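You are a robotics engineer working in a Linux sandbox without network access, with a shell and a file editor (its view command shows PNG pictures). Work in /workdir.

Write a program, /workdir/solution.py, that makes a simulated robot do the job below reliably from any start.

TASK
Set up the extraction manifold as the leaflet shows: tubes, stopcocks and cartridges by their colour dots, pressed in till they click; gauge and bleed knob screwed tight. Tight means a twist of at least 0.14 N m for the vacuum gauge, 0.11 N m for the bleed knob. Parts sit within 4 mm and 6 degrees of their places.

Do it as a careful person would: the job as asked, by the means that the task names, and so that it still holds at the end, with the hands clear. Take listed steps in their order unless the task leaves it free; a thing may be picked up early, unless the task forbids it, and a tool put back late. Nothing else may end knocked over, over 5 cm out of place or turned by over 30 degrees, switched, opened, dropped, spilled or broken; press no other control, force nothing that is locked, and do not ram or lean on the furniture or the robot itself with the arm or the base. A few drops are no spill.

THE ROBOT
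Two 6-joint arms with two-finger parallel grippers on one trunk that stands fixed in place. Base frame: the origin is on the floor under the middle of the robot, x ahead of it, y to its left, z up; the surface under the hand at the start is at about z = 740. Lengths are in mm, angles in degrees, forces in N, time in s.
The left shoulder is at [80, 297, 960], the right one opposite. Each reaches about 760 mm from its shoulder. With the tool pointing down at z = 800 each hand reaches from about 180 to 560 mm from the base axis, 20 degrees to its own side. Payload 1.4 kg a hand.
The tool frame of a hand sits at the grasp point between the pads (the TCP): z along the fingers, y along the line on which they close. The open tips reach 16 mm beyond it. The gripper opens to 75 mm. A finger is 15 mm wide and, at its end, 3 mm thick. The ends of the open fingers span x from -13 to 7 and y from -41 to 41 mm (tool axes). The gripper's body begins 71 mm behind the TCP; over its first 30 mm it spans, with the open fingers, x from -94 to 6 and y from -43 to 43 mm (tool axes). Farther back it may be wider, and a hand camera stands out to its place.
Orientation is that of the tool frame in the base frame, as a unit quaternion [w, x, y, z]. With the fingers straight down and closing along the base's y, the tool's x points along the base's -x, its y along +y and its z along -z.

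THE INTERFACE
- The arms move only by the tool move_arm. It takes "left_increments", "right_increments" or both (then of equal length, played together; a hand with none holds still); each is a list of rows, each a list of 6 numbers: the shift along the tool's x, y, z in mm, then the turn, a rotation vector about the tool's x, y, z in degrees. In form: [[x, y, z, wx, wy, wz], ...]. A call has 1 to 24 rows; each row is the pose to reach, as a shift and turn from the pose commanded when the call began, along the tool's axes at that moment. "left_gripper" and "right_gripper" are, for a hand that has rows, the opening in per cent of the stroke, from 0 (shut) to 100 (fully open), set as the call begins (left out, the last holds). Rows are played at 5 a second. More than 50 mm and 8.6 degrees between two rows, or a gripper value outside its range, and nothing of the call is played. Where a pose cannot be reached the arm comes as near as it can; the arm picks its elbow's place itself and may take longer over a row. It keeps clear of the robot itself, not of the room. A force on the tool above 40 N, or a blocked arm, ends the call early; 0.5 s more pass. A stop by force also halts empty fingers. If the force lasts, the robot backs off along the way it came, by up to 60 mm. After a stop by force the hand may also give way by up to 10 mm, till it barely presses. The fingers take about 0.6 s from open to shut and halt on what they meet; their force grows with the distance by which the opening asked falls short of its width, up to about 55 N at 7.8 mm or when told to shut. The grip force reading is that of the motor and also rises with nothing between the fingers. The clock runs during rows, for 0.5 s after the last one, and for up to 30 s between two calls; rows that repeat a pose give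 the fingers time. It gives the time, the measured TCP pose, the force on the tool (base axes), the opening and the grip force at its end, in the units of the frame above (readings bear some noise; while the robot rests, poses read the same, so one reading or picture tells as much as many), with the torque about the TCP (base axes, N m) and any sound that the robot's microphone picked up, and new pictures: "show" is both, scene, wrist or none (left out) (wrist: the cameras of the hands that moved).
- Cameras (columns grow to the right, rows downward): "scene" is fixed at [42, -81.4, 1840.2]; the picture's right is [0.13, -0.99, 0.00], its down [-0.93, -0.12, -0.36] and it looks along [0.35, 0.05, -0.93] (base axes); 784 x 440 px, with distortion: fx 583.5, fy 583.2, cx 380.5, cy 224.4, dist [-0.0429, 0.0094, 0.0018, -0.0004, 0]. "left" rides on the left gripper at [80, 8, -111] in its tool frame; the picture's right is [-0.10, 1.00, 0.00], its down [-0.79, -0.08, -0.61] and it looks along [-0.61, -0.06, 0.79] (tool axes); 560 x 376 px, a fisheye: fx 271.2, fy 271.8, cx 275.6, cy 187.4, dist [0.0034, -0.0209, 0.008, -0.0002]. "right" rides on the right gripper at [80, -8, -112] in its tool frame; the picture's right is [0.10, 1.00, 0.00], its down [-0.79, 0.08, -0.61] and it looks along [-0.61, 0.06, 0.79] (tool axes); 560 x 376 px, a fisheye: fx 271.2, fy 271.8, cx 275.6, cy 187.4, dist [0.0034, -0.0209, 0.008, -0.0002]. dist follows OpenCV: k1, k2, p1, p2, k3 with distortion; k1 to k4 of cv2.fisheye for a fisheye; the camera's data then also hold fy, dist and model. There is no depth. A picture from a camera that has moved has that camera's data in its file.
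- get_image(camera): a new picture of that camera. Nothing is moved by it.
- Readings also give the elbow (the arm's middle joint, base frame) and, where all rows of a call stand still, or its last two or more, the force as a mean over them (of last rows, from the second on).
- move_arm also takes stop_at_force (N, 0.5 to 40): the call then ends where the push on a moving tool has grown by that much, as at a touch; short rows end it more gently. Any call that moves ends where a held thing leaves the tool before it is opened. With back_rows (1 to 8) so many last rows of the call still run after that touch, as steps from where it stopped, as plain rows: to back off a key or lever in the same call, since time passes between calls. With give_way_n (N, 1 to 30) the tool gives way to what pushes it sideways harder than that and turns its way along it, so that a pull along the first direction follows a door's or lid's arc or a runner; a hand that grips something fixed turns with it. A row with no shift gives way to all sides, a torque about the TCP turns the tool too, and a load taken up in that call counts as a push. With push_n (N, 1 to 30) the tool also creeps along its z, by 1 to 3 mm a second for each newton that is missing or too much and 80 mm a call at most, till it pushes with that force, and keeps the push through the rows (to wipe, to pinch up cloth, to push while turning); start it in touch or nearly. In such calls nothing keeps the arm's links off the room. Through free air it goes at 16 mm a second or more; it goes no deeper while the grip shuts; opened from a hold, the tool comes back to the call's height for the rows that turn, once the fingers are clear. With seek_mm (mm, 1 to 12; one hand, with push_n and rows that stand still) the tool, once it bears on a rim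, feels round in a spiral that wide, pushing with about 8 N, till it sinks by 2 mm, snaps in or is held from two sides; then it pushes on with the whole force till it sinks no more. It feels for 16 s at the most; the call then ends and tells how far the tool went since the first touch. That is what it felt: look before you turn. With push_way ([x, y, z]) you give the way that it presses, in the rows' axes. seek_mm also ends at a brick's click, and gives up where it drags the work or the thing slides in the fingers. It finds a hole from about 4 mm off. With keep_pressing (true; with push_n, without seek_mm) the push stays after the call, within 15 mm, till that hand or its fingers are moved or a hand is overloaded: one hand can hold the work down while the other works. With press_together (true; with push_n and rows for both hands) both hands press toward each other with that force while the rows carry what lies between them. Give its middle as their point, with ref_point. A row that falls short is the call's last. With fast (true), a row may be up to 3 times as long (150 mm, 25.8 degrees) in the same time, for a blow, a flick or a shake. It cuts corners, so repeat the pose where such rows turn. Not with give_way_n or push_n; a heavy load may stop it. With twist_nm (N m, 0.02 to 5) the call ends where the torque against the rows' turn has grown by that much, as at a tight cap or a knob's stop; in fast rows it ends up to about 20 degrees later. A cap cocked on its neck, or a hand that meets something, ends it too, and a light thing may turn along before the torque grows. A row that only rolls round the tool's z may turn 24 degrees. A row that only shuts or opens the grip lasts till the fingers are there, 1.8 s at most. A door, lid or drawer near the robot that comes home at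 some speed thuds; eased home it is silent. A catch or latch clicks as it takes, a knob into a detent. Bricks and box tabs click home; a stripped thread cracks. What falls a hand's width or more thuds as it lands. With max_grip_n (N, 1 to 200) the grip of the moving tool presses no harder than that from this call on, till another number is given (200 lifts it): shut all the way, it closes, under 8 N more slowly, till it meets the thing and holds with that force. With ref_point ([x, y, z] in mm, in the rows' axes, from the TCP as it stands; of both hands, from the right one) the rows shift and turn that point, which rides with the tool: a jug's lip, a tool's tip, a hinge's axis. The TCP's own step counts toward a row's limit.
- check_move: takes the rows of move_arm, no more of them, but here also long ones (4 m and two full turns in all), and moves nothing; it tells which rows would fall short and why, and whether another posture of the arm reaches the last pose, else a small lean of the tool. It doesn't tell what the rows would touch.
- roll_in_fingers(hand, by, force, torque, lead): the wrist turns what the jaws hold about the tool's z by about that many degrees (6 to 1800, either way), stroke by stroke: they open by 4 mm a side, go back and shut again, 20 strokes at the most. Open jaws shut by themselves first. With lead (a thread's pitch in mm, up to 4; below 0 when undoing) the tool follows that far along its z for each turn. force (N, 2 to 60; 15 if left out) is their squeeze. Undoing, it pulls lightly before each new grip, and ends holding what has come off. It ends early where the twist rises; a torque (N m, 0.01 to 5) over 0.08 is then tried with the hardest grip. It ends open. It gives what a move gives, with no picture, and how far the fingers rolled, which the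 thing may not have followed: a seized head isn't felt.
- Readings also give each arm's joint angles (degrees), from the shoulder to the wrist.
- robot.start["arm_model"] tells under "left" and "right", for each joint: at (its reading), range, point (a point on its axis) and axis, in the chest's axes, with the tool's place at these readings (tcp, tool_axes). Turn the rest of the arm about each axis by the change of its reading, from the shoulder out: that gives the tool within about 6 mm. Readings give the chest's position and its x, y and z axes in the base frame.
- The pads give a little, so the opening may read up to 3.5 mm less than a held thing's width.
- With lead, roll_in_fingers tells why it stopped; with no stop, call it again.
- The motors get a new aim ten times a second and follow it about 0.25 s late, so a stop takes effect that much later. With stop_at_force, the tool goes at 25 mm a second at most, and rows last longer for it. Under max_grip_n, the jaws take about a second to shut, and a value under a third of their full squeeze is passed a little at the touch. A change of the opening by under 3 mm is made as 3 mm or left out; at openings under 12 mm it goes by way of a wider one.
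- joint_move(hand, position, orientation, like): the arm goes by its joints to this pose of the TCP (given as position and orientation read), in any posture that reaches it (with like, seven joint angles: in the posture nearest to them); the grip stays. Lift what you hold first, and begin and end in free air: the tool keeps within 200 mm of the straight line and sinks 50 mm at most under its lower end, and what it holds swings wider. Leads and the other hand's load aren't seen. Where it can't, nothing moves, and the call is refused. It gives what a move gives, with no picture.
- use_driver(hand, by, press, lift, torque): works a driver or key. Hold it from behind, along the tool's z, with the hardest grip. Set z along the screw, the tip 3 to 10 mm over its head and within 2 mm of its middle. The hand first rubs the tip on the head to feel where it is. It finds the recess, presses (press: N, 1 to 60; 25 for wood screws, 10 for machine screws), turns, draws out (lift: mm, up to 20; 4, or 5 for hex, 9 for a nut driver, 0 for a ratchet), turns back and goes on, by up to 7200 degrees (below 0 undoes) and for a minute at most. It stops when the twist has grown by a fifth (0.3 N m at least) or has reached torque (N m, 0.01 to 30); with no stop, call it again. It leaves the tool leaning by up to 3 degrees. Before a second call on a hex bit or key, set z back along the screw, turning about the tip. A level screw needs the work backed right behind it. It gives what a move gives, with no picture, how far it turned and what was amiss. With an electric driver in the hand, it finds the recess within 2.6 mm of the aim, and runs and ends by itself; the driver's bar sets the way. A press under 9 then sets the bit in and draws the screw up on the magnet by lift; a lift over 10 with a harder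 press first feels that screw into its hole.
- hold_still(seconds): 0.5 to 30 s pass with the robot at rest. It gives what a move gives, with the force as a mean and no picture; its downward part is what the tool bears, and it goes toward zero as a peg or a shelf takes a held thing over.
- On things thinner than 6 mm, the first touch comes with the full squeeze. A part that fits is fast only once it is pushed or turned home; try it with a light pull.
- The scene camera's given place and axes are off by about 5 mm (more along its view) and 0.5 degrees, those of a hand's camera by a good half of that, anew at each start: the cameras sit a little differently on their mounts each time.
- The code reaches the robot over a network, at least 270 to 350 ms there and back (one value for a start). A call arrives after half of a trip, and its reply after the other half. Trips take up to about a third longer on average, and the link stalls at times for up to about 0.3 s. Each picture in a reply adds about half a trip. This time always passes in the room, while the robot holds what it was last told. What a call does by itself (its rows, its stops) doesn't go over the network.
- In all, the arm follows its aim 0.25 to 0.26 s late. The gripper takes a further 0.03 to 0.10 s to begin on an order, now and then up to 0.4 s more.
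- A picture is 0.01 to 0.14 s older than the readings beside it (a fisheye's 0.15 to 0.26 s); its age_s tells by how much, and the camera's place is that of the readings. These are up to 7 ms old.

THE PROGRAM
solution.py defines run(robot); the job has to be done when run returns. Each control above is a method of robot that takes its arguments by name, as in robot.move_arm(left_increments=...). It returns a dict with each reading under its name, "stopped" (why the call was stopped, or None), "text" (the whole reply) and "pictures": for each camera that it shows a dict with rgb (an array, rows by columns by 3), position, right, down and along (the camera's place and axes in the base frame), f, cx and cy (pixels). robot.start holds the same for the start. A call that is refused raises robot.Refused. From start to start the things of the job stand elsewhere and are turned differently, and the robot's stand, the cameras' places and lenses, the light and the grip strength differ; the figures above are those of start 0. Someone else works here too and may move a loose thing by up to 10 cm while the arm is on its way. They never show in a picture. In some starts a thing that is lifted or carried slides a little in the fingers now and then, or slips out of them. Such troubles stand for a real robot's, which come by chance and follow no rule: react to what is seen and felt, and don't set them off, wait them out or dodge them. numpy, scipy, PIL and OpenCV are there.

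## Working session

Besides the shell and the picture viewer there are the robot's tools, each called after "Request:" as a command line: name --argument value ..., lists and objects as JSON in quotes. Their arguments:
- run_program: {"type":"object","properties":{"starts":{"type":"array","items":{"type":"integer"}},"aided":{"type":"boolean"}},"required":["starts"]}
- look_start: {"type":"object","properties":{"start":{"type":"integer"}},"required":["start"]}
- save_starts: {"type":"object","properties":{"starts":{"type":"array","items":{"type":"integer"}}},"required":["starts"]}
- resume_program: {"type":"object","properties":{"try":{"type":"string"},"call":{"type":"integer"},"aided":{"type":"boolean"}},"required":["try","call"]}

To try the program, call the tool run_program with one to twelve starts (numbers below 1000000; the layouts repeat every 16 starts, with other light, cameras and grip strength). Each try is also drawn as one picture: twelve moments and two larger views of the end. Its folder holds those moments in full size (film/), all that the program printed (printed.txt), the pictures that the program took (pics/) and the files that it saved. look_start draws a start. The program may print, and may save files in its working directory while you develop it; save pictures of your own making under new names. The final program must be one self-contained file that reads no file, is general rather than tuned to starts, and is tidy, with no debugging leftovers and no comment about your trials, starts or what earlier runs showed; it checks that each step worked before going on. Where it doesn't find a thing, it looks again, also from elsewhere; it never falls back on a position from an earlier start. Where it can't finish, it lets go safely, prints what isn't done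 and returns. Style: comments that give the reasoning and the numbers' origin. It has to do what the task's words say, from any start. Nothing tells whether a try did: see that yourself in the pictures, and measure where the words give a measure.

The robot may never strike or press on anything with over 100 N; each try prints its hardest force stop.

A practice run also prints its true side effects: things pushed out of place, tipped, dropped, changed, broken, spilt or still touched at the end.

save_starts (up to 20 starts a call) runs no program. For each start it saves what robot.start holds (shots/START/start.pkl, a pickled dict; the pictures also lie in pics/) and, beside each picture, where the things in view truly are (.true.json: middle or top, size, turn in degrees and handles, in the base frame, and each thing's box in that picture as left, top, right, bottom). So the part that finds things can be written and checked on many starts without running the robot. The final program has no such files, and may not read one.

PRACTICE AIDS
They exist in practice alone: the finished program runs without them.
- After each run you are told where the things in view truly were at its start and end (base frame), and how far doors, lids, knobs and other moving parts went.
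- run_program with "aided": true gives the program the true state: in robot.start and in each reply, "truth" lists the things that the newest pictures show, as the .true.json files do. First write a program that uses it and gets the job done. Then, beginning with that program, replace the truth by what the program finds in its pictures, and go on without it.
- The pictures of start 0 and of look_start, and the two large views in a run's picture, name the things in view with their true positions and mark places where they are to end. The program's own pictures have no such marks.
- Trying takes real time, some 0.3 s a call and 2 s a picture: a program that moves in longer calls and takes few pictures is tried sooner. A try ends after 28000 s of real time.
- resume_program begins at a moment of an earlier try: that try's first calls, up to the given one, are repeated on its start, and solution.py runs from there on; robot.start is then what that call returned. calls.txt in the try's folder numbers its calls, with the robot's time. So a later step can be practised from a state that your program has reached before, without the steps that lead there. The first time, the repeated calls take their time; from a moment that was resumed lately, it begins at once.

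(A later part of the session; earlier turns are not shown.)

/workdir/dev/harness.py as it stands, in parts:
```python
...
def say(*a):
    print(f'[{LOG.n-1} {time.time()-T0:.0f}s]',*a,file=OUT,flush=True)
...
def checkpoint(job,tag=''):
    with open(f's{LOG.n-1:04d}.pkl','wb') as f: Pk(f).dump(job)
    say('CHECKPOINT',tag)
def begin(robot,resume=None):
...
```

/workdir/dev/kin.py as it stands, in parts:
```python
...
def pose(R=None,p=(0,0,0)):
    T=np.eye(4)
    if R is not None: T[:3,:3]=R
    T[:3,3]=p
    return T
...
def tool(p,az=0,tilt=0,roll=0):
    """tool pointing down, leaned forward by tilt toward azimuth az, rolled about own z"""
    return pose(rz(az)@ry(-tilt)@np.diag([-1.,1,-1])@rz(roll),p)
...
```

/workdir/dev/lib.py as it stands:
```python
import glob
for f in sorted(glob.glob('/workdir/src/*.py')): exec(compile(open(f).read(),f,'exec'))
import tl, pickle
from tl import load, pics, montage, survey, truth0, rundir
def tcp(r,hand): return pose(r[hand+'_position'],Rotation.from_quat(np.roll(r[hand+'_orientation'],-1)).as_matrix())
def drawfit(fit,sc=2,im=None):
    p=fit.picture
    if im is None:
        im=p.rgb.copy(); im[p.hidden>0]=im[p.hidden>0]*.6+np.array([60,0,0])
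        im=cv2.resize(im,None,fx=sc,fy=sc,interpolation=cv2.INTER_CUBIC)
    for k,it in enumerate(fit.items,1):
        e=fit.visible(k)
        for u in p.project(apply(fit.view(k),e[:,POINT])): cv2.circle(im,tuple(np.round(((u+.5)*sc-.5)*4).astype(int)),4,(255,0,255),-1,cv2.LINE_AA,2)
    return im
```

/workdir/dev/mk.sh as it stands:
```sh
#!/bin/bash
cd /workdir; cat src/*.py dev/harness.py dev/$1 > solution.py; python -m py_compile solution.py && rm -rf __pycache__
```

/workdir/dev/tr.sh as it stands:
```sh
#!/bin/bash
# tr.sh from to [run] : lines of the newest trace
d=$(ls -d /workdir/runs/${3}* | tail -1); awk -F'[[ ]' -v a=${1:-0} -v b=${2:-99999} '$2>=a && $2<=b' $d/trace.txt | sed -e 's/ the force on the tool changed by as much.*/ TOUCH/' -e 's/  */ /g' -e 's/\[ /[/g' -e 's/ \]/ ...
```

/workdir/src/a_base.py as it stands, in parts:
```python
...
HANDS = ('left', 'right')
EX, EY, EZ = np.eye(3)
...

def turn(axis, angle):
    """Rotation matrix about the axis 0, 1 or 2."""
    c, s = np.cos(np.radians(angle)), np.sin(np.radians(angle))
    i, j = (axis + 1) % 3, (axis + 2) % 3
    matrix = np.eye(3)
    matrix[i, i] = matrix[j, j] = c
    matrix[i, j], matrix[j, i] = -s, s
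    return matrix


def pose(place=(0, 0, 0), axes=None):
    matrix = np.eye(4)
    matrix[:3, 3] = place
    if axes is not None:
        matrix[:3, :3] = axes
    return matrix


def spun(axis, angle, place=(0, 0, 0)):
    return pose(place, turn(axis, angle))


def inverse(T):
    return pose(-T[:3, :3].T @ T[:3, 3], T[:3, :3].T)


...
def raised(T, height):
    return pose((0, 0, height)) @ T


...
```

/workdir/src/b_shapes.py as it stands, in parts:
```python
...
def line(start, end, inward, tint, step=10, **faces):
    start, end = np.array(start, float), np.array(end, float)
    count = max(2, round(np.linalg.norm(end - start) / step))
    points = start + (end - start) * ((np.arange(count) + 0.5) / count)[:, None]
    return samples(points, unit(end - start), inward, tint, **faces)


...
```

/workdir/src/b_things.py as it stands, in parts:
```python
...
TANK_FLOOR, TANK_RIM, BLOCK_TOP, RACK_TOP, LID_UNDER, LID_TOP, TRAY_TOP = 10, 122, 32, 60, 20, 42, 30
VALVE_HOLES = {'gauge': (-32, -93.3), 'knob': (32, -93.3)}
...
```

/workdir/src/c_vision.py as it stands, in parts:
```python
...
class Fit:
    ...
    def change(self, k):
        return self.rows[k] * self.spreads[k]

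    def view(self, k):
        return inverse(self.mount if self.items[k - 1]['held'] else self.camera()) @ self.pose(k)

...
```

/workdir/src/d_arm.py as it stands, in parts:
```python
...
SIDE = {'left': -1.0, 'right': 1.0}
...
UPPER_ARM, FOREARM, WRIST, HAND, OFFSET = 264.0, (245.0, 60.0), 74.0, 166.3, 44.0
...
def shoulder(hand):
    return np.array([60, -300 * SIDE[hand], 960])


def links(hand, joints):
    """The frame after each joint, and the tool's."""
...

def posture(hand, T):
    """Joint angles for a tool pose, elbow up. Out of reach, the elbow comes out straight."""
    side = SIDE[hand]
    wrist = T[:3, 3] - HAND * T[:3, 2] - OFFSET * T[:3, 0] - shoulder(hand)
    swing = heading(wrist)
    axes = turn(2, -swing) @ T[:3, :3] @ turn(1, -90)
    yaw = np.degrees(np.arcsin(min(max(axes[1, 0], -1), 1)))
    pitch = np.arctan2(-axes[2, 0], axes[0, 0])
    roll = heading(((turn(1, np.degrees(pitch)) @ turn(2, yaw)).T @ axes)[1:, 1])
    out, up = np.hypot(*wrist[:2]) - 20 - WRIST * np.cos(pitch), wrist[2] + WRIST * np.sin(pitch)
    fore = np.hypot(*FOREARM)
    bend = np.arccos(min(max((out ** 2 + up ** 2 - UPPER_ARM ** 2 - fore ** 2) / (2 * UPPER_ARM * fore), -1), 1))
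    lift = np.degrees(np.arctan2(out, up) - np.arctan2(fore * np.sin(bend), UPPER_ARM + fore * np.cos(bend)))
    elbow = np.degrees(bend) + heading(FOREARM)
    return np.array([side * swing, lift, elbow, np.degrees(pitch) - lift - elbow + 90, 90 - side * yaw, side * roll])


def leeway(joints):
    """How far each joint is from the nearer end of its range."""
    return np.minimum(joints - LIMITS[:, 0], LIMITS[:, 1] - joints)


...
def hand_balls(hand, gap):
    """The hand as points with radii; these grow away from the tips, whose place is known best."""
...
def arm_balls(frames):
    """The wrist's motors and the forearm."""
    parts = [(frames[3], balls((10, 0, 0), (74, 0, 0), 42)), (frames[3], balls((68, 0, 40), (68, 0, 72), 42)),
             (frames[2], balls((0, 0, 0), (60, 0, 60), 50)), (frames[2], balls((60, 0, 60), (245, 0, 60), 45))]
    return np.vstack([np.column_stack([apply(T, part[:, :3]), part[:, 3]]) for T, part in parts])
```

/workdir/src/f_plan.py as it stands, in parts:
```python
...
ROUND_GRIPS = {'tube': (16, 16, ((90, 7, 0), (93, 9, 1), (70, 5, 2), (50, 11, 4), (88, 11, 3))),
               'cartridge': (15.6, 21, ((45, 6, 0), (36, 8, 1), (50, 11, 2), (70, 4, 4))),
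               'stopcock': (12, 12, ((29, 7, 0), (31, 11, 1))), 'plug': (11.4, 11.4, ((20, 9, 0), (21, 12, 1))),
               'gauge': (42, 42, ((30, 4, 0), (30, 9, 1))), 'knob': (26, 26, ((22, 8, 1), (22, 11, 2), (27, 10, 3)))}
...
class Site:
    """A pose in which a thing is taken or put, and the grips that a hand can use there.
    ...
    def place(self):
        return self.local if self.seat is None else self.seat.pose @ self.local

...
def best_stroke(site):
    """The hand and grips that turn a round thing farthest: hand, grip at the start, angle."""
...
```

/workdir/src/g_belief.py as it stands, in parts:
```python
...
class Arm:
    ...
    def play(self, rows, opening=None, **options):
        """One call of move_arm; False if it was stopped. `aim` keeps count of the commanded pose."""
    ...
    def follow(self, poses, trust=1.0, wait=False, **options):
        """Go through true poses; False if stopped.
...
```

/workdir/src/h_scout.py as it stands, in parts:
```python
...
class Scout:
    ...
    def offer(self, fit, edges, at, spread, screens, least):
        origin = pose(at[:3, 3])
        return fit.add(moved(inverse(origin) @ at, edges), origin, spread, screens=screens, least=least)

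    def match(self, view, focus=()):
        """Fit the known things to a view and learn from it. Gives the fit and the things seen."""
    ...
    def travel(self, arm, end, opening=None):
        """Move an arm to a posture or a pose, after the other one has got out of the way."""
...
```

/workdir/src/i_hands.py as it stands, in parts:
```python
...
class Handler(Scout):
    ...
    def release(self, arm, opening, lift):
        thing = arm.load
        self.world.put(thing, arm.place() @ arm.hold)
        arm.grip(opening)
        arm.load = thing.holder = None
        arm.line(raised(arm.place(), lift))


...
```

```bash
cd /workdir; ls . dev src | head -120 | tr '\n' ' '; echo; du -sh runs; for r in runs/*; do echo -n "$r:$(du -m $r/log.pkl 2>/dev/null | cut -f1) "; done; grep -n "axes\[\[0" src/d_arm.py; nproc; free -m
```

```text
.: dev pics runs shots solution.py src start0 v  dev: NOTES.md ba0.py ba1.pkl ba1.py ba2.py bag.py bodyrows.pkl cams4.pkl ed.py ex1.py ex2.py ex3.py ex4.py full0.pkl full1.pkl full10.pkl full11.pkl full12.pkl full13.pkl full14.pkl full15.pkl full2.pkl full3.pkl full4.pkl full5.pkl full6.pkl full7.pkl full8.pkl full9.pkl harness.py kin.py lay.py lay0.pkl lay1.pkl lay10.pkl lay11.pkl lay12.pkl lay13.pkl lay14.pkl lay15.pkl lay2.pkl lay3.pkl lay4.pkl lay5.pkl lay6.pkl lay7.pkl lay8.pkl lay9.pkl lib.py logrobot.py m1.py m2.py mk.sh mo.py o1.txt o2.txt obs0.pkl obs1.pkl rp.py t1.py t10.py t11.py t12.py t13.py t14.py t15.py t16.py t17.py t18.py t19.py t2.py t20.py t21.py t22.py t23.py t24.py t25.py t26.py t27.py t3.py t4.py t5.py t6.py t7.py t8.py t9.py tl.py tr.sh x1.py x2.py x3.py x4.py x5.py x6.py x7.py  src: a_base.py b_shapes.py b_things.py c_vision.py d_arm.py e_world.py f_plan.py g_belief.py h_scout.py i_hands.py 
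423M	runs
runs/002_start1: runs/003_start1:2 runs/004_start1:12 runs/005_start0:6 runs/005_start2:6 runs/005_start3:6 runs/005_start4:6 runs/005_start5:6 runs/005_start6:6 runs/005_start7:6 runs/005_start8:6 runs/006_start1:6 runs/006_start10:6 runs/006_start11:6 runs/006_start12:6 runs/006_start13:6 runs/006_start14:6 runs/006_start15:6 runs/006_start9:6 runs/007_start2:6 runs/008_start1:7 runs/010_start1:8 runs/011_start1:10 runs/012_start1:6 runs/013_start1:2 runs/014_start1:4 runs/015_start1:3 runs/016_start1:4 runs/017_start1:8 runs/018_start1:1 runs/019_start1:10 runs/020_start1:7 54:    axes[[0, 4, 5]] *= SIDE[hand] * np.array([[1], [-1], [1]])
2
               total        used        free      shared  buff/cache   available
Mem:            3984         252        3825          13          63        3732
Swap:              0           0           0
```

```bash
cd /workdir
cat > dev/x8.py <<'EOF'
def run(robot):
    robot,job=begin(robot,('017',76)); w=job.world; t=w.knob; arm=job.arms['right']
    try:
        for a in job.arms.values(): job.belief.mean[job.belief.slots[a.hand]]=0; s=job.belief.slots[a.hand]; job.belief.covariance[s]=0; job.belief.covariance[:,s]=0; job.belief.covariance[s,s]=1
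        job.match(arm.view())
        hole=lambda: w.tank.pose@pose((*VALVE_HOLES['knob'],BLOCK_TOP))
        off=lambda: (inverse(hole())@arm.place()@arm.hold)[:3,3]
        say('off',off())
        arm.play([np.zeros(6)]*2,push_n=6,seek_mm=3,push_way=(arm.read[:3,:3].T@-EZ).tolist()); say(arm.text[-100:])
        job.match(arm.view()); say('off',off()); depth=-off()[2]
        job.release(arm,34,30); t.pose=raised(hole(),-depth); t.seat=w.tank; checkpoint(job)
        site=Site(w,t,w.tank,pose((*VALVE_HOLES['knob'],BLOCK_TOP-depth-3)),0,4)
        ROUND_GRIPS['knob']=(26,26,((25,9,0),))
        h,g,ang=best_stroke(site); arm=job.arms[h]; say(h,g.key,g.azimuth,ang)
        job.travel(arm,raised(t.pose@g.frame,30),34); job.match(arm.view())
        at=lambda a,d: raised(hole(),-d)@spun(2,-a)@g.frame
        arm.line(at(0,depth-12),5); arm.line(at(0,depth),4,stop_at_force=10); checkpoint(job)
        angles=np.linspace(0,ang,int(ang/7.5)+2); turned=0; tight=0
        def height():
            v=arm.view(); fit,_=job.match(v); T=raised(hole(),-depth); k=job.offer(fit,t.edges,T,[.3,.3,4,.3,.3,0],None,.3)
            if k: say('knob depth',depth-fit.change(k)[2],fit.last['count']); cv2.imwrite(f'f{v.n:04d}.jpg',drawfit(fit)[::-1,::-1,::-1],[1,85])
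        for k in range(60):
            d=lambda a: depth+(turned+a)/360*1.0*(tight==0)
            force=26 if tight<2 else (40,200,200)[tight-2]
            arm.follow([at(a,d(a)) for a in angles[1:]],0,True,opening=0,max_grip_n=force)
            if arm.torque[2]>.2 or tight:
                if not tight: depth=d(ang)
                tight+=1
            turned+=ang; say('turned',turned)
            arm.follow([at(a,d(0)) for a in angles[-2::-1]],0,True,opening=34)
            if k%3==0 or tight: height()
            if tight==5 or turned>2400: break
    except Exception: traceback.print_exc(file=sys.stdout)
EOF
dev/mk.sh x8.py
```

```text
(no output)
```

Request:
resume_program --try "017_start1" --call 76

```text
start 1: the program ran to its end; ended at 484 s after 125 calls; force stops 0; side effects: none; picture: runs/021_start1/film.png
truly, at the start (base frame, mm): manifold rack middle [404.0, -276.0, 794.0], turned 4.0 degrees; manifold lid middle [564.0, -378.0, 761.0], turned -172.0 degrees; red collection tube middle [377.0, 203.0, 794.0], turned -95.0 degrees; yellow collection tube middle [369.0, 119.0, 794.0], turned -95.0 degrees; green collection tube middle [385.0, 286.0, 794.0], turned -95.0 degrees; blue collection tube middle [373.0, 161.0, 794.0], turned -95.0 degrees; purple collection tube middle [381.0, 245.0, 794.0], turned -95.0 degrees; red stopcock middle [275.0, 170.0, 779.0], turned -95.0 degrees; red extraction cartridge middle [334.0, 249.0, 781.0], turned -95.0 degrees; yellow stopcock middle [287.0, 296.0, 779.0], turned -95.0 degrees; yellow extraction cartridge middle [326.0, 166.0, 781.0], turned -95.0 degrees; green stopcock middle [271.0, 129.0, 779.0], turned -95.0 degrees; green extraction cartridge middle [330.0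, 207.0, 781.0], turned -95.0 degrees; blue stopcock middle [283.0, 254.0, 779.0], turned -95.0 degrees; blue extraction cartridge middle [322.0, 124.0, 781.0], turned -95.0 degrees; purple stopcock middle [279.0, 212.0, 779.0], turned -95.0 degrees
truly, at the end (base frame, mm): manifold rack middle [404.0, -276.0, 794.0], turned 4.0 degrees; manifold lid middle [564.0, -378.0, 761.0], turned -172.0 degrees; red collection tube middle [377.0, 203.0, 794.0], turned -95.0 degrees; yellow collection tube middle [369.0, 119.0, 794.0], turned -95.0 degrees; green collection tube middle [385.0, 286.0, 794.0], turned -95.0 degrees; blue collection tube middle [373.0, 161.0, 794.0], turned -95.0 degrees; purple collection tube middle [381.0, 245.0, 794.0], turned -95.0 degrees; red stopcock middle [275.0, 170.0, 779.0], turned -95.0 degrees; red extraction cartridge middle [334.0, 249.0, 781.0], turned -95.0 degrees; yellow stopcock middle [287.0, 296.0, 779.0], turned -95.0 degrees; yellow extraction cartridge middle [326.0, 166.0, 781.0], turned -95.0 degrees; green stopcock middle [271.0, 129.0, 779.0], turned -95.0 degrees; green extraction cartridge middle [330.0, 207.0, 781.0], turned -95.0 degrees; blue stopcock middle [283.0, 254.0, 779.0], turned -95.0 degrees; blue extraction cartridge middle [322.0, 124.0, 781.0], turned -95.0 degrees; purple stopcock middle [279.0, 212.0, 779.0], turned -95.0 degrees
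```

```bash
cd /workdir; W=200 dev/tr.sh 76 92 021; echo ...; W=200 dev/tr.sh 93 400 021 | grep -E "max_grip|knob depth|heard|turned" | sed -e 's/ r [0-9]* d \[[^]]*\] err \[[^]]*\]//' -e 's/{max_grip_n: //' -e 's/, open: 0.0}//' | awk '/turned/{t=$NF;next}{print t,$0}' | awk 'NR%2==0 || NR>48 || /depth/'
```

```text
[77 210s] look r d [1. -1.3 3.4 -0.5 -1. -0.5] tank:92/93 stand:30/91 leaflet:25/96 knob:20/100 HELD [0. 0.3 0.4 0. -0.2 0.]
[77 210s] off [-0.3 0. -0.5]
[78 252s] r 2 d [-0.5 0.2 -0.8] err [-0.3 0.9 -0.7] 0.8 at [316.5 -125.9 801.8] F [-0.2 -1.4 4.4] T [12 -3 -2] gap 24.3 {push_n: 6, seek_mm: 3, push_way: [-0.10738033139456046, 0.013763803449194674, 0
[78 252s] position: [-0.1, 0.2, 959.9]
[79 254s] look r d [0.6 -0.5 -0.5 0. -0. 0.1] tank:90/92 stand:30/91 leaflet:26/96 knob:20/95 HELD [0.1 0. 0.5 -0.1 -0.1 -0.]
[79 254s] off [-0.6 0.2 -0.7]
[80 258s] r 1 d [-0.2 -1. 0.4] err [-0.2 -0.5 0.6] 0.0 at [317. -126.8 802.9] F [0.6 -1.2 0.2] T [1 -1 0] gap 34.4 {open: 34.0}
[81 260s] r 4 d [-0.7 0.6 27.1] err [-0.6 0.7 -2.9] 0.5 at [316.3 -126.1 830.] F [0.9 0.5 -0.5] T [0 -3 4] gap 34.4 
[81 260s] CHECKPOINT 
[81 260s] right (-20, 25, 9) 240 50
[82 266s] r 13 d [-1.8 -1.9 3.5] err [-0.2 0. -2.1] 0.5 at [314.2 -125.9 833.3] F [-1.6 -1.3 0.3] T [1 -4 4] gap 34.4 {open: 34.0}
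[83 268s] look r d [-0.7 2. 0.3 -0.1 -0. -0.2] tray:196/86 tank:96/100 rack:58/100 stand:78/100
[84 270s] r 4 d [1.2 0.3 -14.5] err [-0.4 -0.5 0.9] 0.3 at [313.8 -126.2 818.3] F [-0.1 -0.2 0.1] T [-1 0 -1] gap 34.4 
[85 271s] r 4 d [1.3 0. -12.3] err [0.8 -0.5 0.6] 0.2 at [315.1 -126.2 806.] F [-0.5 -0.4 0.4] T [-4 1 -2] gap 34.4 {stop_at_force: 10}
[85 271s] CHECKPOINT 
[86 276s] r 8 d [0.4 1.4 1.] err [0.1 -1.4 2.] 0.7 at [316.4 -125.4 807.3] F [1.4 2.9 1.9] T [-9 16 3] gap 24.8 {max_grip_n: 26, open: 0.0}
[86 276s] turned 50
[87 280s] r 8 d [-0.9 -1.5 -1.9] err [0.3 -0.6 -0.1] 0.5 at [314.6 -126.3 805.1] F [1.4 0.7 -1.] T [2 1 -2] gap 33.8 {open: 34.0}
[88 281s] look r d [0.2 -0.3 0.6 0. -0. -0.1] tray:123/83 tank:73/97 rack:46/87 stand:74/95
[88 281s] knob depth 1.4278557433057393 18
[89 288s] r 8 d [1. 0.8 0.8] err [-0. -1.9 0.8] 0.7 at [316.2 -125.9 805.9] F [-0.3 -2.5 0.5] T [-2 19 4] gap 25.0 {max_grip_n: 26, open: 0.0}
[89 288s] turned 100
[90 293s] r 8 d [-0.8 -1.5 -0.8] err [0.7 -1. -0.6] 0.2 at [315. -126.7 804.5] F [0.3 1.9 -0.8] T [-1 -3 -3] gap 34.0 {open: 34.0}
[91 298s] r 8 d [1.1 1.6 1.2] err [0.3 -1.8 1.4] 0.7 at [316.5 -125.8 806.3] F [-0.8 -2.2 0.2] T [4 11 4] gap 25.0 {max_grip_n: 26, open: 0.0}
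[91 298s] turned 150
[92 301s] r 8 d [-0.9 -1. -0.3] err [0.9 -0.4 0.4] 0.2 at [315.2 -126.1 805.4] F [1.2 1.3 -1.3] T [-1 1 2] gap 34.0 {open: 34.0}
...
200 [95 315s] knob depth 2.4286279706308553 19
250 [98 331s] 0.7 at [316.6 -125.4 806.4] F [-1.1 -2.7 0.2] T [12 -19 4] gap 24.8 26
350 [102 345s] knob depth 2.497160209537009 21
400 [105 360s] 0.9 at [316.3 -125.7 805.3] F [-0.4 -2. 0.5] T [6 16 4] gap 24.8 26
500 [109 371s] knob depth 3.060259174988048 18
550 [112 388s] 0.6 at [316.4 -125.7 804.8] F [-0.4 -1.8 0.1] T [-4 15 7] gap 24.8 26
650 [116 400s] knob depth 2.873913802035619 17
700 [119 417s] 0.8 at [316.3 -125.3 805.] F [-0.5 -0.6 -0.5] T [7 10 2] gap 24.7 26
800 [123 429s] knob depth 3.7282893514930007 18
850 [126 442s] 0.7 at [316.5 -125.4 804.1] F [-1.3 -0.1 -0.7] T [-12 9 4] gap 25.0 26
950 [130 453s] knob depth 4.900642234053805 18
1000 [133 466s] 1.1 at [316.3 -125.2 804.6] F [-2.1 -1.6 1.] T [-4 -20 4] gap 24.5 26
1100 [137 477s] knob depth 4.421015791048629 19
1150 [140 488s] 0.8 at [316.1 -125.3 803.7] F [0.6 -2.4 0.] T [0 19 1] gap 25.0 26
1250 [144 500s] knob depth 4.925623036687667 18
1300 [147 514s] 0.8 at [316.3 -125.4 803.7] F [-0.6 -1.4 -0.1] T [6 14 5] gap 24.7 26
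1400 [151 525s] knob depth 5.067310636532982 17
1450 [154 539s] 0.7 at [316.2 -125. 802.5] F [-0.6 -1.5 0.] T [11 9 1] gap 25.0 26
1550 [158 550s] knob depth 6.018144934039767 17
1600 [161 563s] 0.7 at [316.2 -125.6 801.8] F [-1.4 -2. -0.4] T [-7 3 7] gap 24.8 26
1700 [165 575s] knob depth 6.0468734397873485 17
1750 [168 586s] 0.6 at [316.3 -125.6 801.5] F [-0.4 -2.2 -0.4] T [10 8 4] gap 24.7 26
1850 [172 597s] knob depth 6.422221145322252 14
1900 [175 611s] 1.0 at [316.1 -125.6 801.6] F [-0.2 -2. 0.6] T [8 12 4] gap 25.0 26
1950 [177 618s] 0.6 at [315.9 -125.1 801.] F [-0.3 -3.9 0.] T [6 9 3] gap 25.0 26
2000 [179 622s] knob depth 6.611994137215339 17
2000 [180 627s] 0.7 at [316.1 -125.2 801.3] F [-1.9 -2.5 0.6] T [6 9 0] gap 24.8 26
2050 [182 633s] 0.6 at [316.1 -125.6 800.8] F [-0.9 -2.5 0.1] T [-11 11 3] gap 24.5 26
2100 [184 641s] 0.5 at [316.3 -125.2 800.7] F [-0.3 -1.1 0.] T [-3 8 4] gap 24.8 26
2150 [186 644s] knob depth 7.274630722596388 16
2150 [187 649s] 1.6 at [316.6 -124.8 800.9] F [0.9 2.1 -0.2] T [-9 5 31] gap 24.7 26
2200 [189 653s] knob depth 8.558144728430603 18
2200 [190 658s] 1.8 at [316.6 -125.2 800.2] F [-3.5 -3.2 0.5] T [27 -43 43] gap 24.7 26
2250 [192 662s] knob depth 9.053563805565432 18
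2250 [193 666s] 1.9 at [316.7 -125.3 800.6] F [-2. 0.1 1.5] T [-3 -1 34] gap 24.5 40
2300 [195 672s] knob depth 9.002248901522993 19
2300 [196 678s] 1.9 at [316.4 -125.1 799.9] F [-3.1 -2.2 -0.5] T [20 -29 50] gap 24.3 200
2350 [198 683s] knob depth 8.412834779366385 18
2350 [199 689s] 2.1 at [316.3 -124.1 800.1] F [-3.7 -2.5 0.5] T [12 -19 44] gap 24.1 200
2400 [201 695s] knob depth 8.475876837524298 20
```

```bash
cd /workdir
cp -r src dev/src_old1; python - <<'EOF'
p='src/a_base.py'; s=open(p).read()
a=s.index('def turn('); b=s.index('def inverse(')
s=s[:a]+'''def turn(axis, angle):
    """Rotation matrix about the axis 0, 1 or 2. This and the next two also work on arrays."""
    c, s = np.cos(np.radians(angle)), np.sin(np.radians(angle))
    i, j = (axis + 1) % 3, (axis + 2) % 3
    matrix = np.zeros(np.shape(angle) + (3, 3))
    matrix[..., axis, axis] = 1
    matrix[..., i, i] = matrix[..., j, j] = c
    matrix[..., i, j], matrix[..., j, i] = -s, s
    return matrix


def pose(place=(0, 0, 0), axes=np.eye(3)):
    matrix = np.zeros((np.shape(place)[:-1] or axes.shape[:-2]) + (4, 4))
    matrix[..., :3, :3], matrix[..., :3, 3], matrix[..., 3, 3] = axes, place, 1
    return matrix


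def spun(axis, angle, place=(0, 0, 0)):
    return pose(place, turn(axis, angle))


'''+s[b:]
open(p,'w').write(s)

p='src/d_arm.py'; s=open(p).read()
a=s.index('def posture('); b=s.index('def leeway(')
s=s[:a]+'''def posture(hand, T):
    """Joint angles for one tool pose or many, elbow up. Out of reach, the elbow comes out straight."""
    side = SIDE[hand]
    x, y, z = np.moveaxis(T[..., :3, 3] - HAND * T[..., :3, 2] - OFFSET * T[..., :3, 0] - shoulder(hand), -1, 0)
    swing = np.arctan2(y, x)
    axes = turn(2, -np.degrees(swing)) @ T[..., :3, :3]
    yaw = np.arcsin(np.clip(axes[..., 1, 2], -1, 1))
    pitch = np.arctan2(-axes[..., 2, 2], axes[..., 0, 2])
    roll = np.arctan2(axes[..., 1, 0], axes[..., 1, 1])
    out, up = np.hypot(x, y) - 20 - WRIST * np.cos(pitch), z + WRIST * np.sin(pitch)
    fore = np.hypot(*FOREARM)
    bend = np.arccos(np.clip((out ** 2 + up ** 2 - UPPER_ARM ** 2 - fore ** 2) / (2 * UPPER_ARM * fore), -1, 1))
    lift = np.arctan2(out, up) - np.arctan2(fore * np.sin(bend), UPPER_ARM + fore * np.cos(bend))
    elbow = bend + np.arctan2(*FOREARM[::-1])
    angles = side * swing, lift, elbow, pitch - lift - elbow + np.pi / 2, np.pi / 2 - side * yaw, side * roll
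    return np.degrees(np.stack(angles, -1))


'''+s[b:]
open(p,'w').write(s)
EOF
cd dev; python - <<'EOF'
from lib import *
import time
rng=np.random.default_rng(0); e=0
for h in HANDS:
    Q=rng.uniform([-60,0,30,-80,20,-110],[60,80,140,80,160,110],(300,6)); T=np.array([links(h,q)[6] for q in Q])
    d=np.abs((posture(h,T)-Q+180)%360-180).max(1); print((d>1e-6).sum(), np.abs(posture(h,T[0])-posture(h,T)[0]).max())
t=time.time(); [posture('left',T[0]) for _ in range(1000)]; print(time.time()-t); t=time.time(); [links('left',Q[0]) for _ in range(1000)]; print(time.time()-t)
t=time.time(); [hand_balls('left',20) for _ in range(1000)]; print(time.time()-t,len(hand_balls('left',20)))
f=links('left',Q[0]);t=time.time(); [arm_balls(f) for _ in range(1000)]; print(time.time()-t,len(arm_balls(f)))
EOF
ls -l --time-style=full-iso ../runs/005_start*/log.pkl | cut -c30-100; grep -h "^\[1[5-7][0-9] " ../runs/019*/trace.txt | cut -c1-150 | sed -n 4,22p
```

```text
0 0.0
0 0.0
0.030555248260498047
0.04720616340637207
0.08499026298522949 963
0.07234001159667969 15
359 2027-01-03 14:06:55.761143941 +0000 ../runs/005_start0/log.pkl
033 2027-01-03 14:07:12.681143181 +0000 ../runs/005_start2/log.pkl
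680 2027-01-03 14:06:56.293143917 +0000 ../runs/005_start3/log.pkl
476 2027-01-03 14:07:12.809143175 +0000 ../runs/005_start4/log.pkl
761 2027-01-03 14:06:56.373143913 +0000 ../runs/005_start5/log.pkl
644 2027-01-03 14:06:51.997144110 +0000 ../runs/005_start6/log.pkl
073 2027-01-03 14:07:15.401143059 +0000 ../runs/005_start7/log.pkl
025 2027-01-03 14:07:13.873143127 +0000 ../runs/005_start8/log.pkl
[156 190s] look r d [-1.3  0.4 -1.2 -0.  -0.  -0. ] lid:131/87 leaflet:44/100
[157 191s] r 3 d [ -0.3  -1.6 -15. ] err [ 0.1 -0.6  0.9] 0.1 at [ 565.5 -378.6  807.3] F [0.2 0.1 0.4] T [ 0  2 -1] gap 40.0 
[158 192s] r 5 d [  0.    0.9 -19.6] err [-0.   0.2 -0.7] 0.3 at [ 565.4 -377.8  787.7] F [ 0.5 -0.2  1. ] T [0 0 1] gap 40.0 {'stop_at_force': 10}
[159 194s] r 1 d [ 0.1 -0.3 -0.1] err [ 0.1 -0.1 -0.8] 0.2 at [ 565.5 -378.1  787.6] F [-1.1  0.1 -0.1] T [-5  0  2] gap 23.8 {'max_grip_n': 200, 'ope
[160 195s] r 4 d [-2.6  0.1 25.1] err [-2.4  0.2 -4.8] 0.8 at [ 563.1 -377.9  812.7] F [-1.1  0.4 -3.1] T [ 0 -4  2] gap 23.8 
[161 199s] r 7 d [-80.9 -36.9  81.4] err [ 1.4  0.1 -1.7] 0.1 at [ 483.1 -414.5  894.6] F [-1.9  0.4 -3.4] T [-1 -1 -4] gap 23.8 
[162 201s] r 6 d [ 8.9 47.4 36.1] err [-0.4 -0.  -2. ] 0.8 at [ 491.6 -366.9  930.7] F [-3.4 -0.2 -3.4] T [-2  2 -2] gap 23.8 
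[163 206s] r 20 d [-83.  275.6  -2.9] err [-0.4 -0.5 -0.4] 0.4 at [407.4 -91.  925.8] F [-0.4 -1.  -3.6] T [ 0 -1  0] gap 23.8 
[164 207s] look r d [ 1.4 -0.4  1.  -0.   0.2  0.2] tray:47/58 leaflet:38/95 lid:89/77 HELD [0.4 0.2 0.3 0.2 0.  0.1]
[165 209s] r 2 d [ 0.1  0.9 -5. ] err [ 0.4 -0.5  0.3] 0.2 at [408.4 -90.7 919.8] F [ 1.1  0.6 -1.6] T [-3  2  2] gap 23.8 
[166 210s] look r d [-0.2 -0.3  0.1  0.  -0.  -0.1] tank:16/73 leaflet:37/95 lid:90/78 HELD [ 0.4  0.2  0.3  0.3 -0.   0.1]
[167 212s] r 2 d [-1.2 -0.8 -4.2] err [-0.3 -0.7 -0.3] 0.2 at [407.7 -91.  915.8] F [ 0.5  0.1 -2.4] T [-6 -1  2] gap 23.8 
[168 213s] r 2 d [-0.1  0.7 -1.3] err [-0.4  0.   0.9] 0.1 at [407.6 -90.3 914.5] F [ 0.5 -0.4 -3. ] T [ 2 -1  0] gap 23.8 
[169 218s] r 14 d [  0.8   1.2 -24.2] err [0.4 1.  2.6] 0.4 at [408.4 -89.3 890.2] F [2.  1.6 0.2] T [-10  12  -2] gap 23.8 {'stop_at_force': 6} stopp
[169 218s] off [-1.1  0.5 -1.4  0.   0.1  0.4]
[170 219s] look r d [ 0.   0.4 -0.4  0.   0.  -0. ] tank:14/56 tray:48/66 leaflet:38/95 lid:88/76 HELD [ 0.3  0.2  0.3  0.2 -0.1  0.1]
[170 219s] CHECKPOINT 
[171 221s] r 1 d [ 0.7 -0.3 -0.1] err [0.9 0.1 0.3] 0.0 at [408.9 -89.4 890.9] F [-0.2 -0.4  0.6] T [-1  1  0] gap 33.7 {'open': 34.0}
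[172 222s] r 5 d [-0.2 -0.7 33.2] err [-0.2 -0.3 -1.7] 0.2 at [408.7 -89.7 924.2] F [-0.6 -0.2 -0.9] T [1 1 2] gap 33.7 
```

```bash
cd /workdir; W=210 dev/tr.sh 99 105 017;  W=210 dev/tr.sh 123 131 017; W=210 dev/tr.sh 145 152 017; grep -h "heard" runs/01[0-9]*/trace.txt | sed 's/.*heard/heard/' | sort | uniq -c
```

```text
[99 170s] r 1 d [1.1 -0.1 -0.7] err [0.5 0.5 -0.3] 0.1 at [406.9 -88.3 965.8] F [-2.5 -2.1 -2.4] T [1 0 1] gap 5.6 
[100 171s] r 1 d [-0.3 -0.5 0.5] err [0.2 0. 0.2] 0.5 at [406.6 -88.8 966.3] F [-0.8 -0.3 -2.1] T [-2 -5 0] gap 5.6 
[101 178s] r 23 d [-0.1 -0.1 -65.9] err [-0.3 -0.3 1.3] 0.2 at [406.1 -89.1 899.9] F [0.4 0.5 -1.5] T [3 1 2] gap 5.6 {stop_at_force: 6}
[102 185s] r 18 d [0.6 -0.1 -47.9] err [-0.1 -0.4 6.] 0.3 at [406.3 -89.2 851.6] F [-0.3 0.1 -1.9] T [0 -3 -3] gap 5.6 {stop_at_force: 6} stopped in row 18 (right hand): TOUCH
[102 185s] off [0.1 -0.4 3. -0.2 0.2 -0.]
[103 187s] look r d [-0.8 -0.4 -0.6 -0.1 -0.2 -0.3] lid:147/82 tank:128/98 tray:90/76 leaflet:42/78 rack:110/72 HELD [-1.3 0.1 0.4 0.1 0.3 0.]
[103 187s] CHECKPOINT 
[104 188s] r 1 d [0.9 0.8 0.2] err [1.1 1. 0.2] 0.5 at [408. -88.6 852.6] F [-0.4 0.2 -0.7] T [1 1 4] gap 15.7 {open: 16.0}
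[105 190s] r 7 d [-0.6 0.1 46.9] err [-0.5 0.3 -2.9] 0.1 at [407.5 -88.2 899.8] F [0.2 0.2 0.2] T [1 0 3] gap 15.7 
[123 235s] r 1 d [-0.7 0.8 0.1] err [0.1 0.5 -0.] 0.2 at [400.9 -0.4 910.6] F [-1.1 -0.8 -0.3] T [3 1 0] gap 14.2 
[124 237s] r 1 d [0. 0. 0.] err [0.1 0.5 -0.] 0.2 at [400.9 -0.4 910.6] F [0.6 0.1 0.2] T [-1 -1 5] gap 14.2 
[125 238s] r 1 d [-0.2 -1.2 -0.6] err [-0.1 -0.7 -0.6] 0.1 at [400.7 -1.6 910.] F [0.2 0.6 0.3] T [2 0 -3] gap 14.2 
[126 246s] r 21 d [0.1 1.7 -58.5] err [-0.4 0.5 1.9] 0.1 at [400.4 -0.4 851.1] F [-0.1 0. 0.3] T [-1 1 2] gap 14.2 {stop_at_force: 6}
[126 246s] off [-0.2 -0.7 -1. -0.1 -0.1 0.]
[127 247s] look r d [-0.4 -1. -0. 0.1 -0. 0.2] tray:304/68 rack:53/58 tank:37/74 leaflet:30/91 red_tube:11/100 HELD [0.5 0.1 0.1 -0.1 -0.3 0.1]
[127 247s] CHECKPOINT 
[128 255s] r 16 d [-0.5 -0.2 -3.9] err [-0.7 0.3 8.3] 0.5 at [401.1 -1.1 847.8] F [-7.1 -6.4 20.2] T [-25 19 -2] gap 14.2 {stop_at_force: 28}
[128 255s] off [-0. 0. -4.4 -0.1 0.2 0.1]
[129 256s] look r d [-1.9 0.2 -1.4 -0.1 -0.1 -0.] tray:296/67 rack:54/59 leaflet:29/85 red_tube:9/82 HELD [0.4 0.1 -0. -0.1 -0.3 0.1]
[129 256s] off [-0.8 0.4 -1.5 0. 0.4 0.]
[130 261s] r 1 d [0. 0.7 2.2] err [-0.5 0.9 10.9] 0.6 at [401.5 0. 852.7] F [0.4 -0.2 0.] T [3 0 1] gap 20.2 {open: 20.0}
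[131 264s] r 9 d [0.4 0.1 60.2] err [0.5 0.5 -11.1] 0.8 at [402. 0.5 912.6] F [-0.9 0.2 -1.1] T [-1 1 5] gap 20.2 
[145 298s] look r d [0.1 -0.1 0.4 0. -0. -0.] tray:300/74 rack:45/60 tank:85/100 leaflet:41/79 yellow_tube:15/88 HELD [0.1 0.2 -0. -0. 0.2 0.]
[146 299s] r 1 d [-0. 0.1 -2.8] err [-0. 0.3 -0.4] 0.1 at [402.6 -36.6 908.2] F [0.2 0. 0.7] T [1 0 -1] gap 14.0 
[147 309s] r 21 d [-0.4 0.5 -60.1] err [-0.4 0.3 1.3] 0.2 at [402.3 -36.6 848.4] F [-2.3 -1.3 3.9] T [-6 12 3] gap 14.0 {stop_at_force: 6}
[147 309s] off [-0. -0.5 -1.8 -0. -0.1 -0.2]
[148 311s] look r d [0.1 -0.8 0.5 0. -0.1 0.1] tray:237/61 rack:83/64 tank:23/77 HELD? 7 0.7
[148 311s] CHECKPOINT 
[149 321s] r 16 d [-0.4 -0.1 -3.8] err [-0.4 0.3 7.9] 0.3 at [403. -37.1 844.5] F [-11.8 -7.8 25.8] T [-24 30 0] gap 14.0 {stop_at_force: 28}
[149 321s] off [-0.5 0.6 -5.6 0.2 0.4 0.1]
[150 323s] look r d [-2.6 0.2 -1.7 -0.1 -0.2 0.] tray:247/64 rack:79/61 tank:21/75 HELD? 8 0.0
[150 323s] off [-1.8 1.3 -2.3 0.2 0.6 -0.]
[151 330s] r 1 d [-0.3 1.4 3.4] err [-0.3 1.5 11.7] 0.4 at [403.7 -35.3 851.3] F [-0.7 -0.1 -0.2] T [1 6 3] gap 20.0 {open: 20.0}
[152 332s] r 9 d [1.6 -1.5 59.4] err [1.4 -1.2 -12.5] 0.2 at [405.1 -36.5 910.] F [0.5 0.2 -0.3] T [0 0 -2] gap 20.0 
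      4 heard: snap
```

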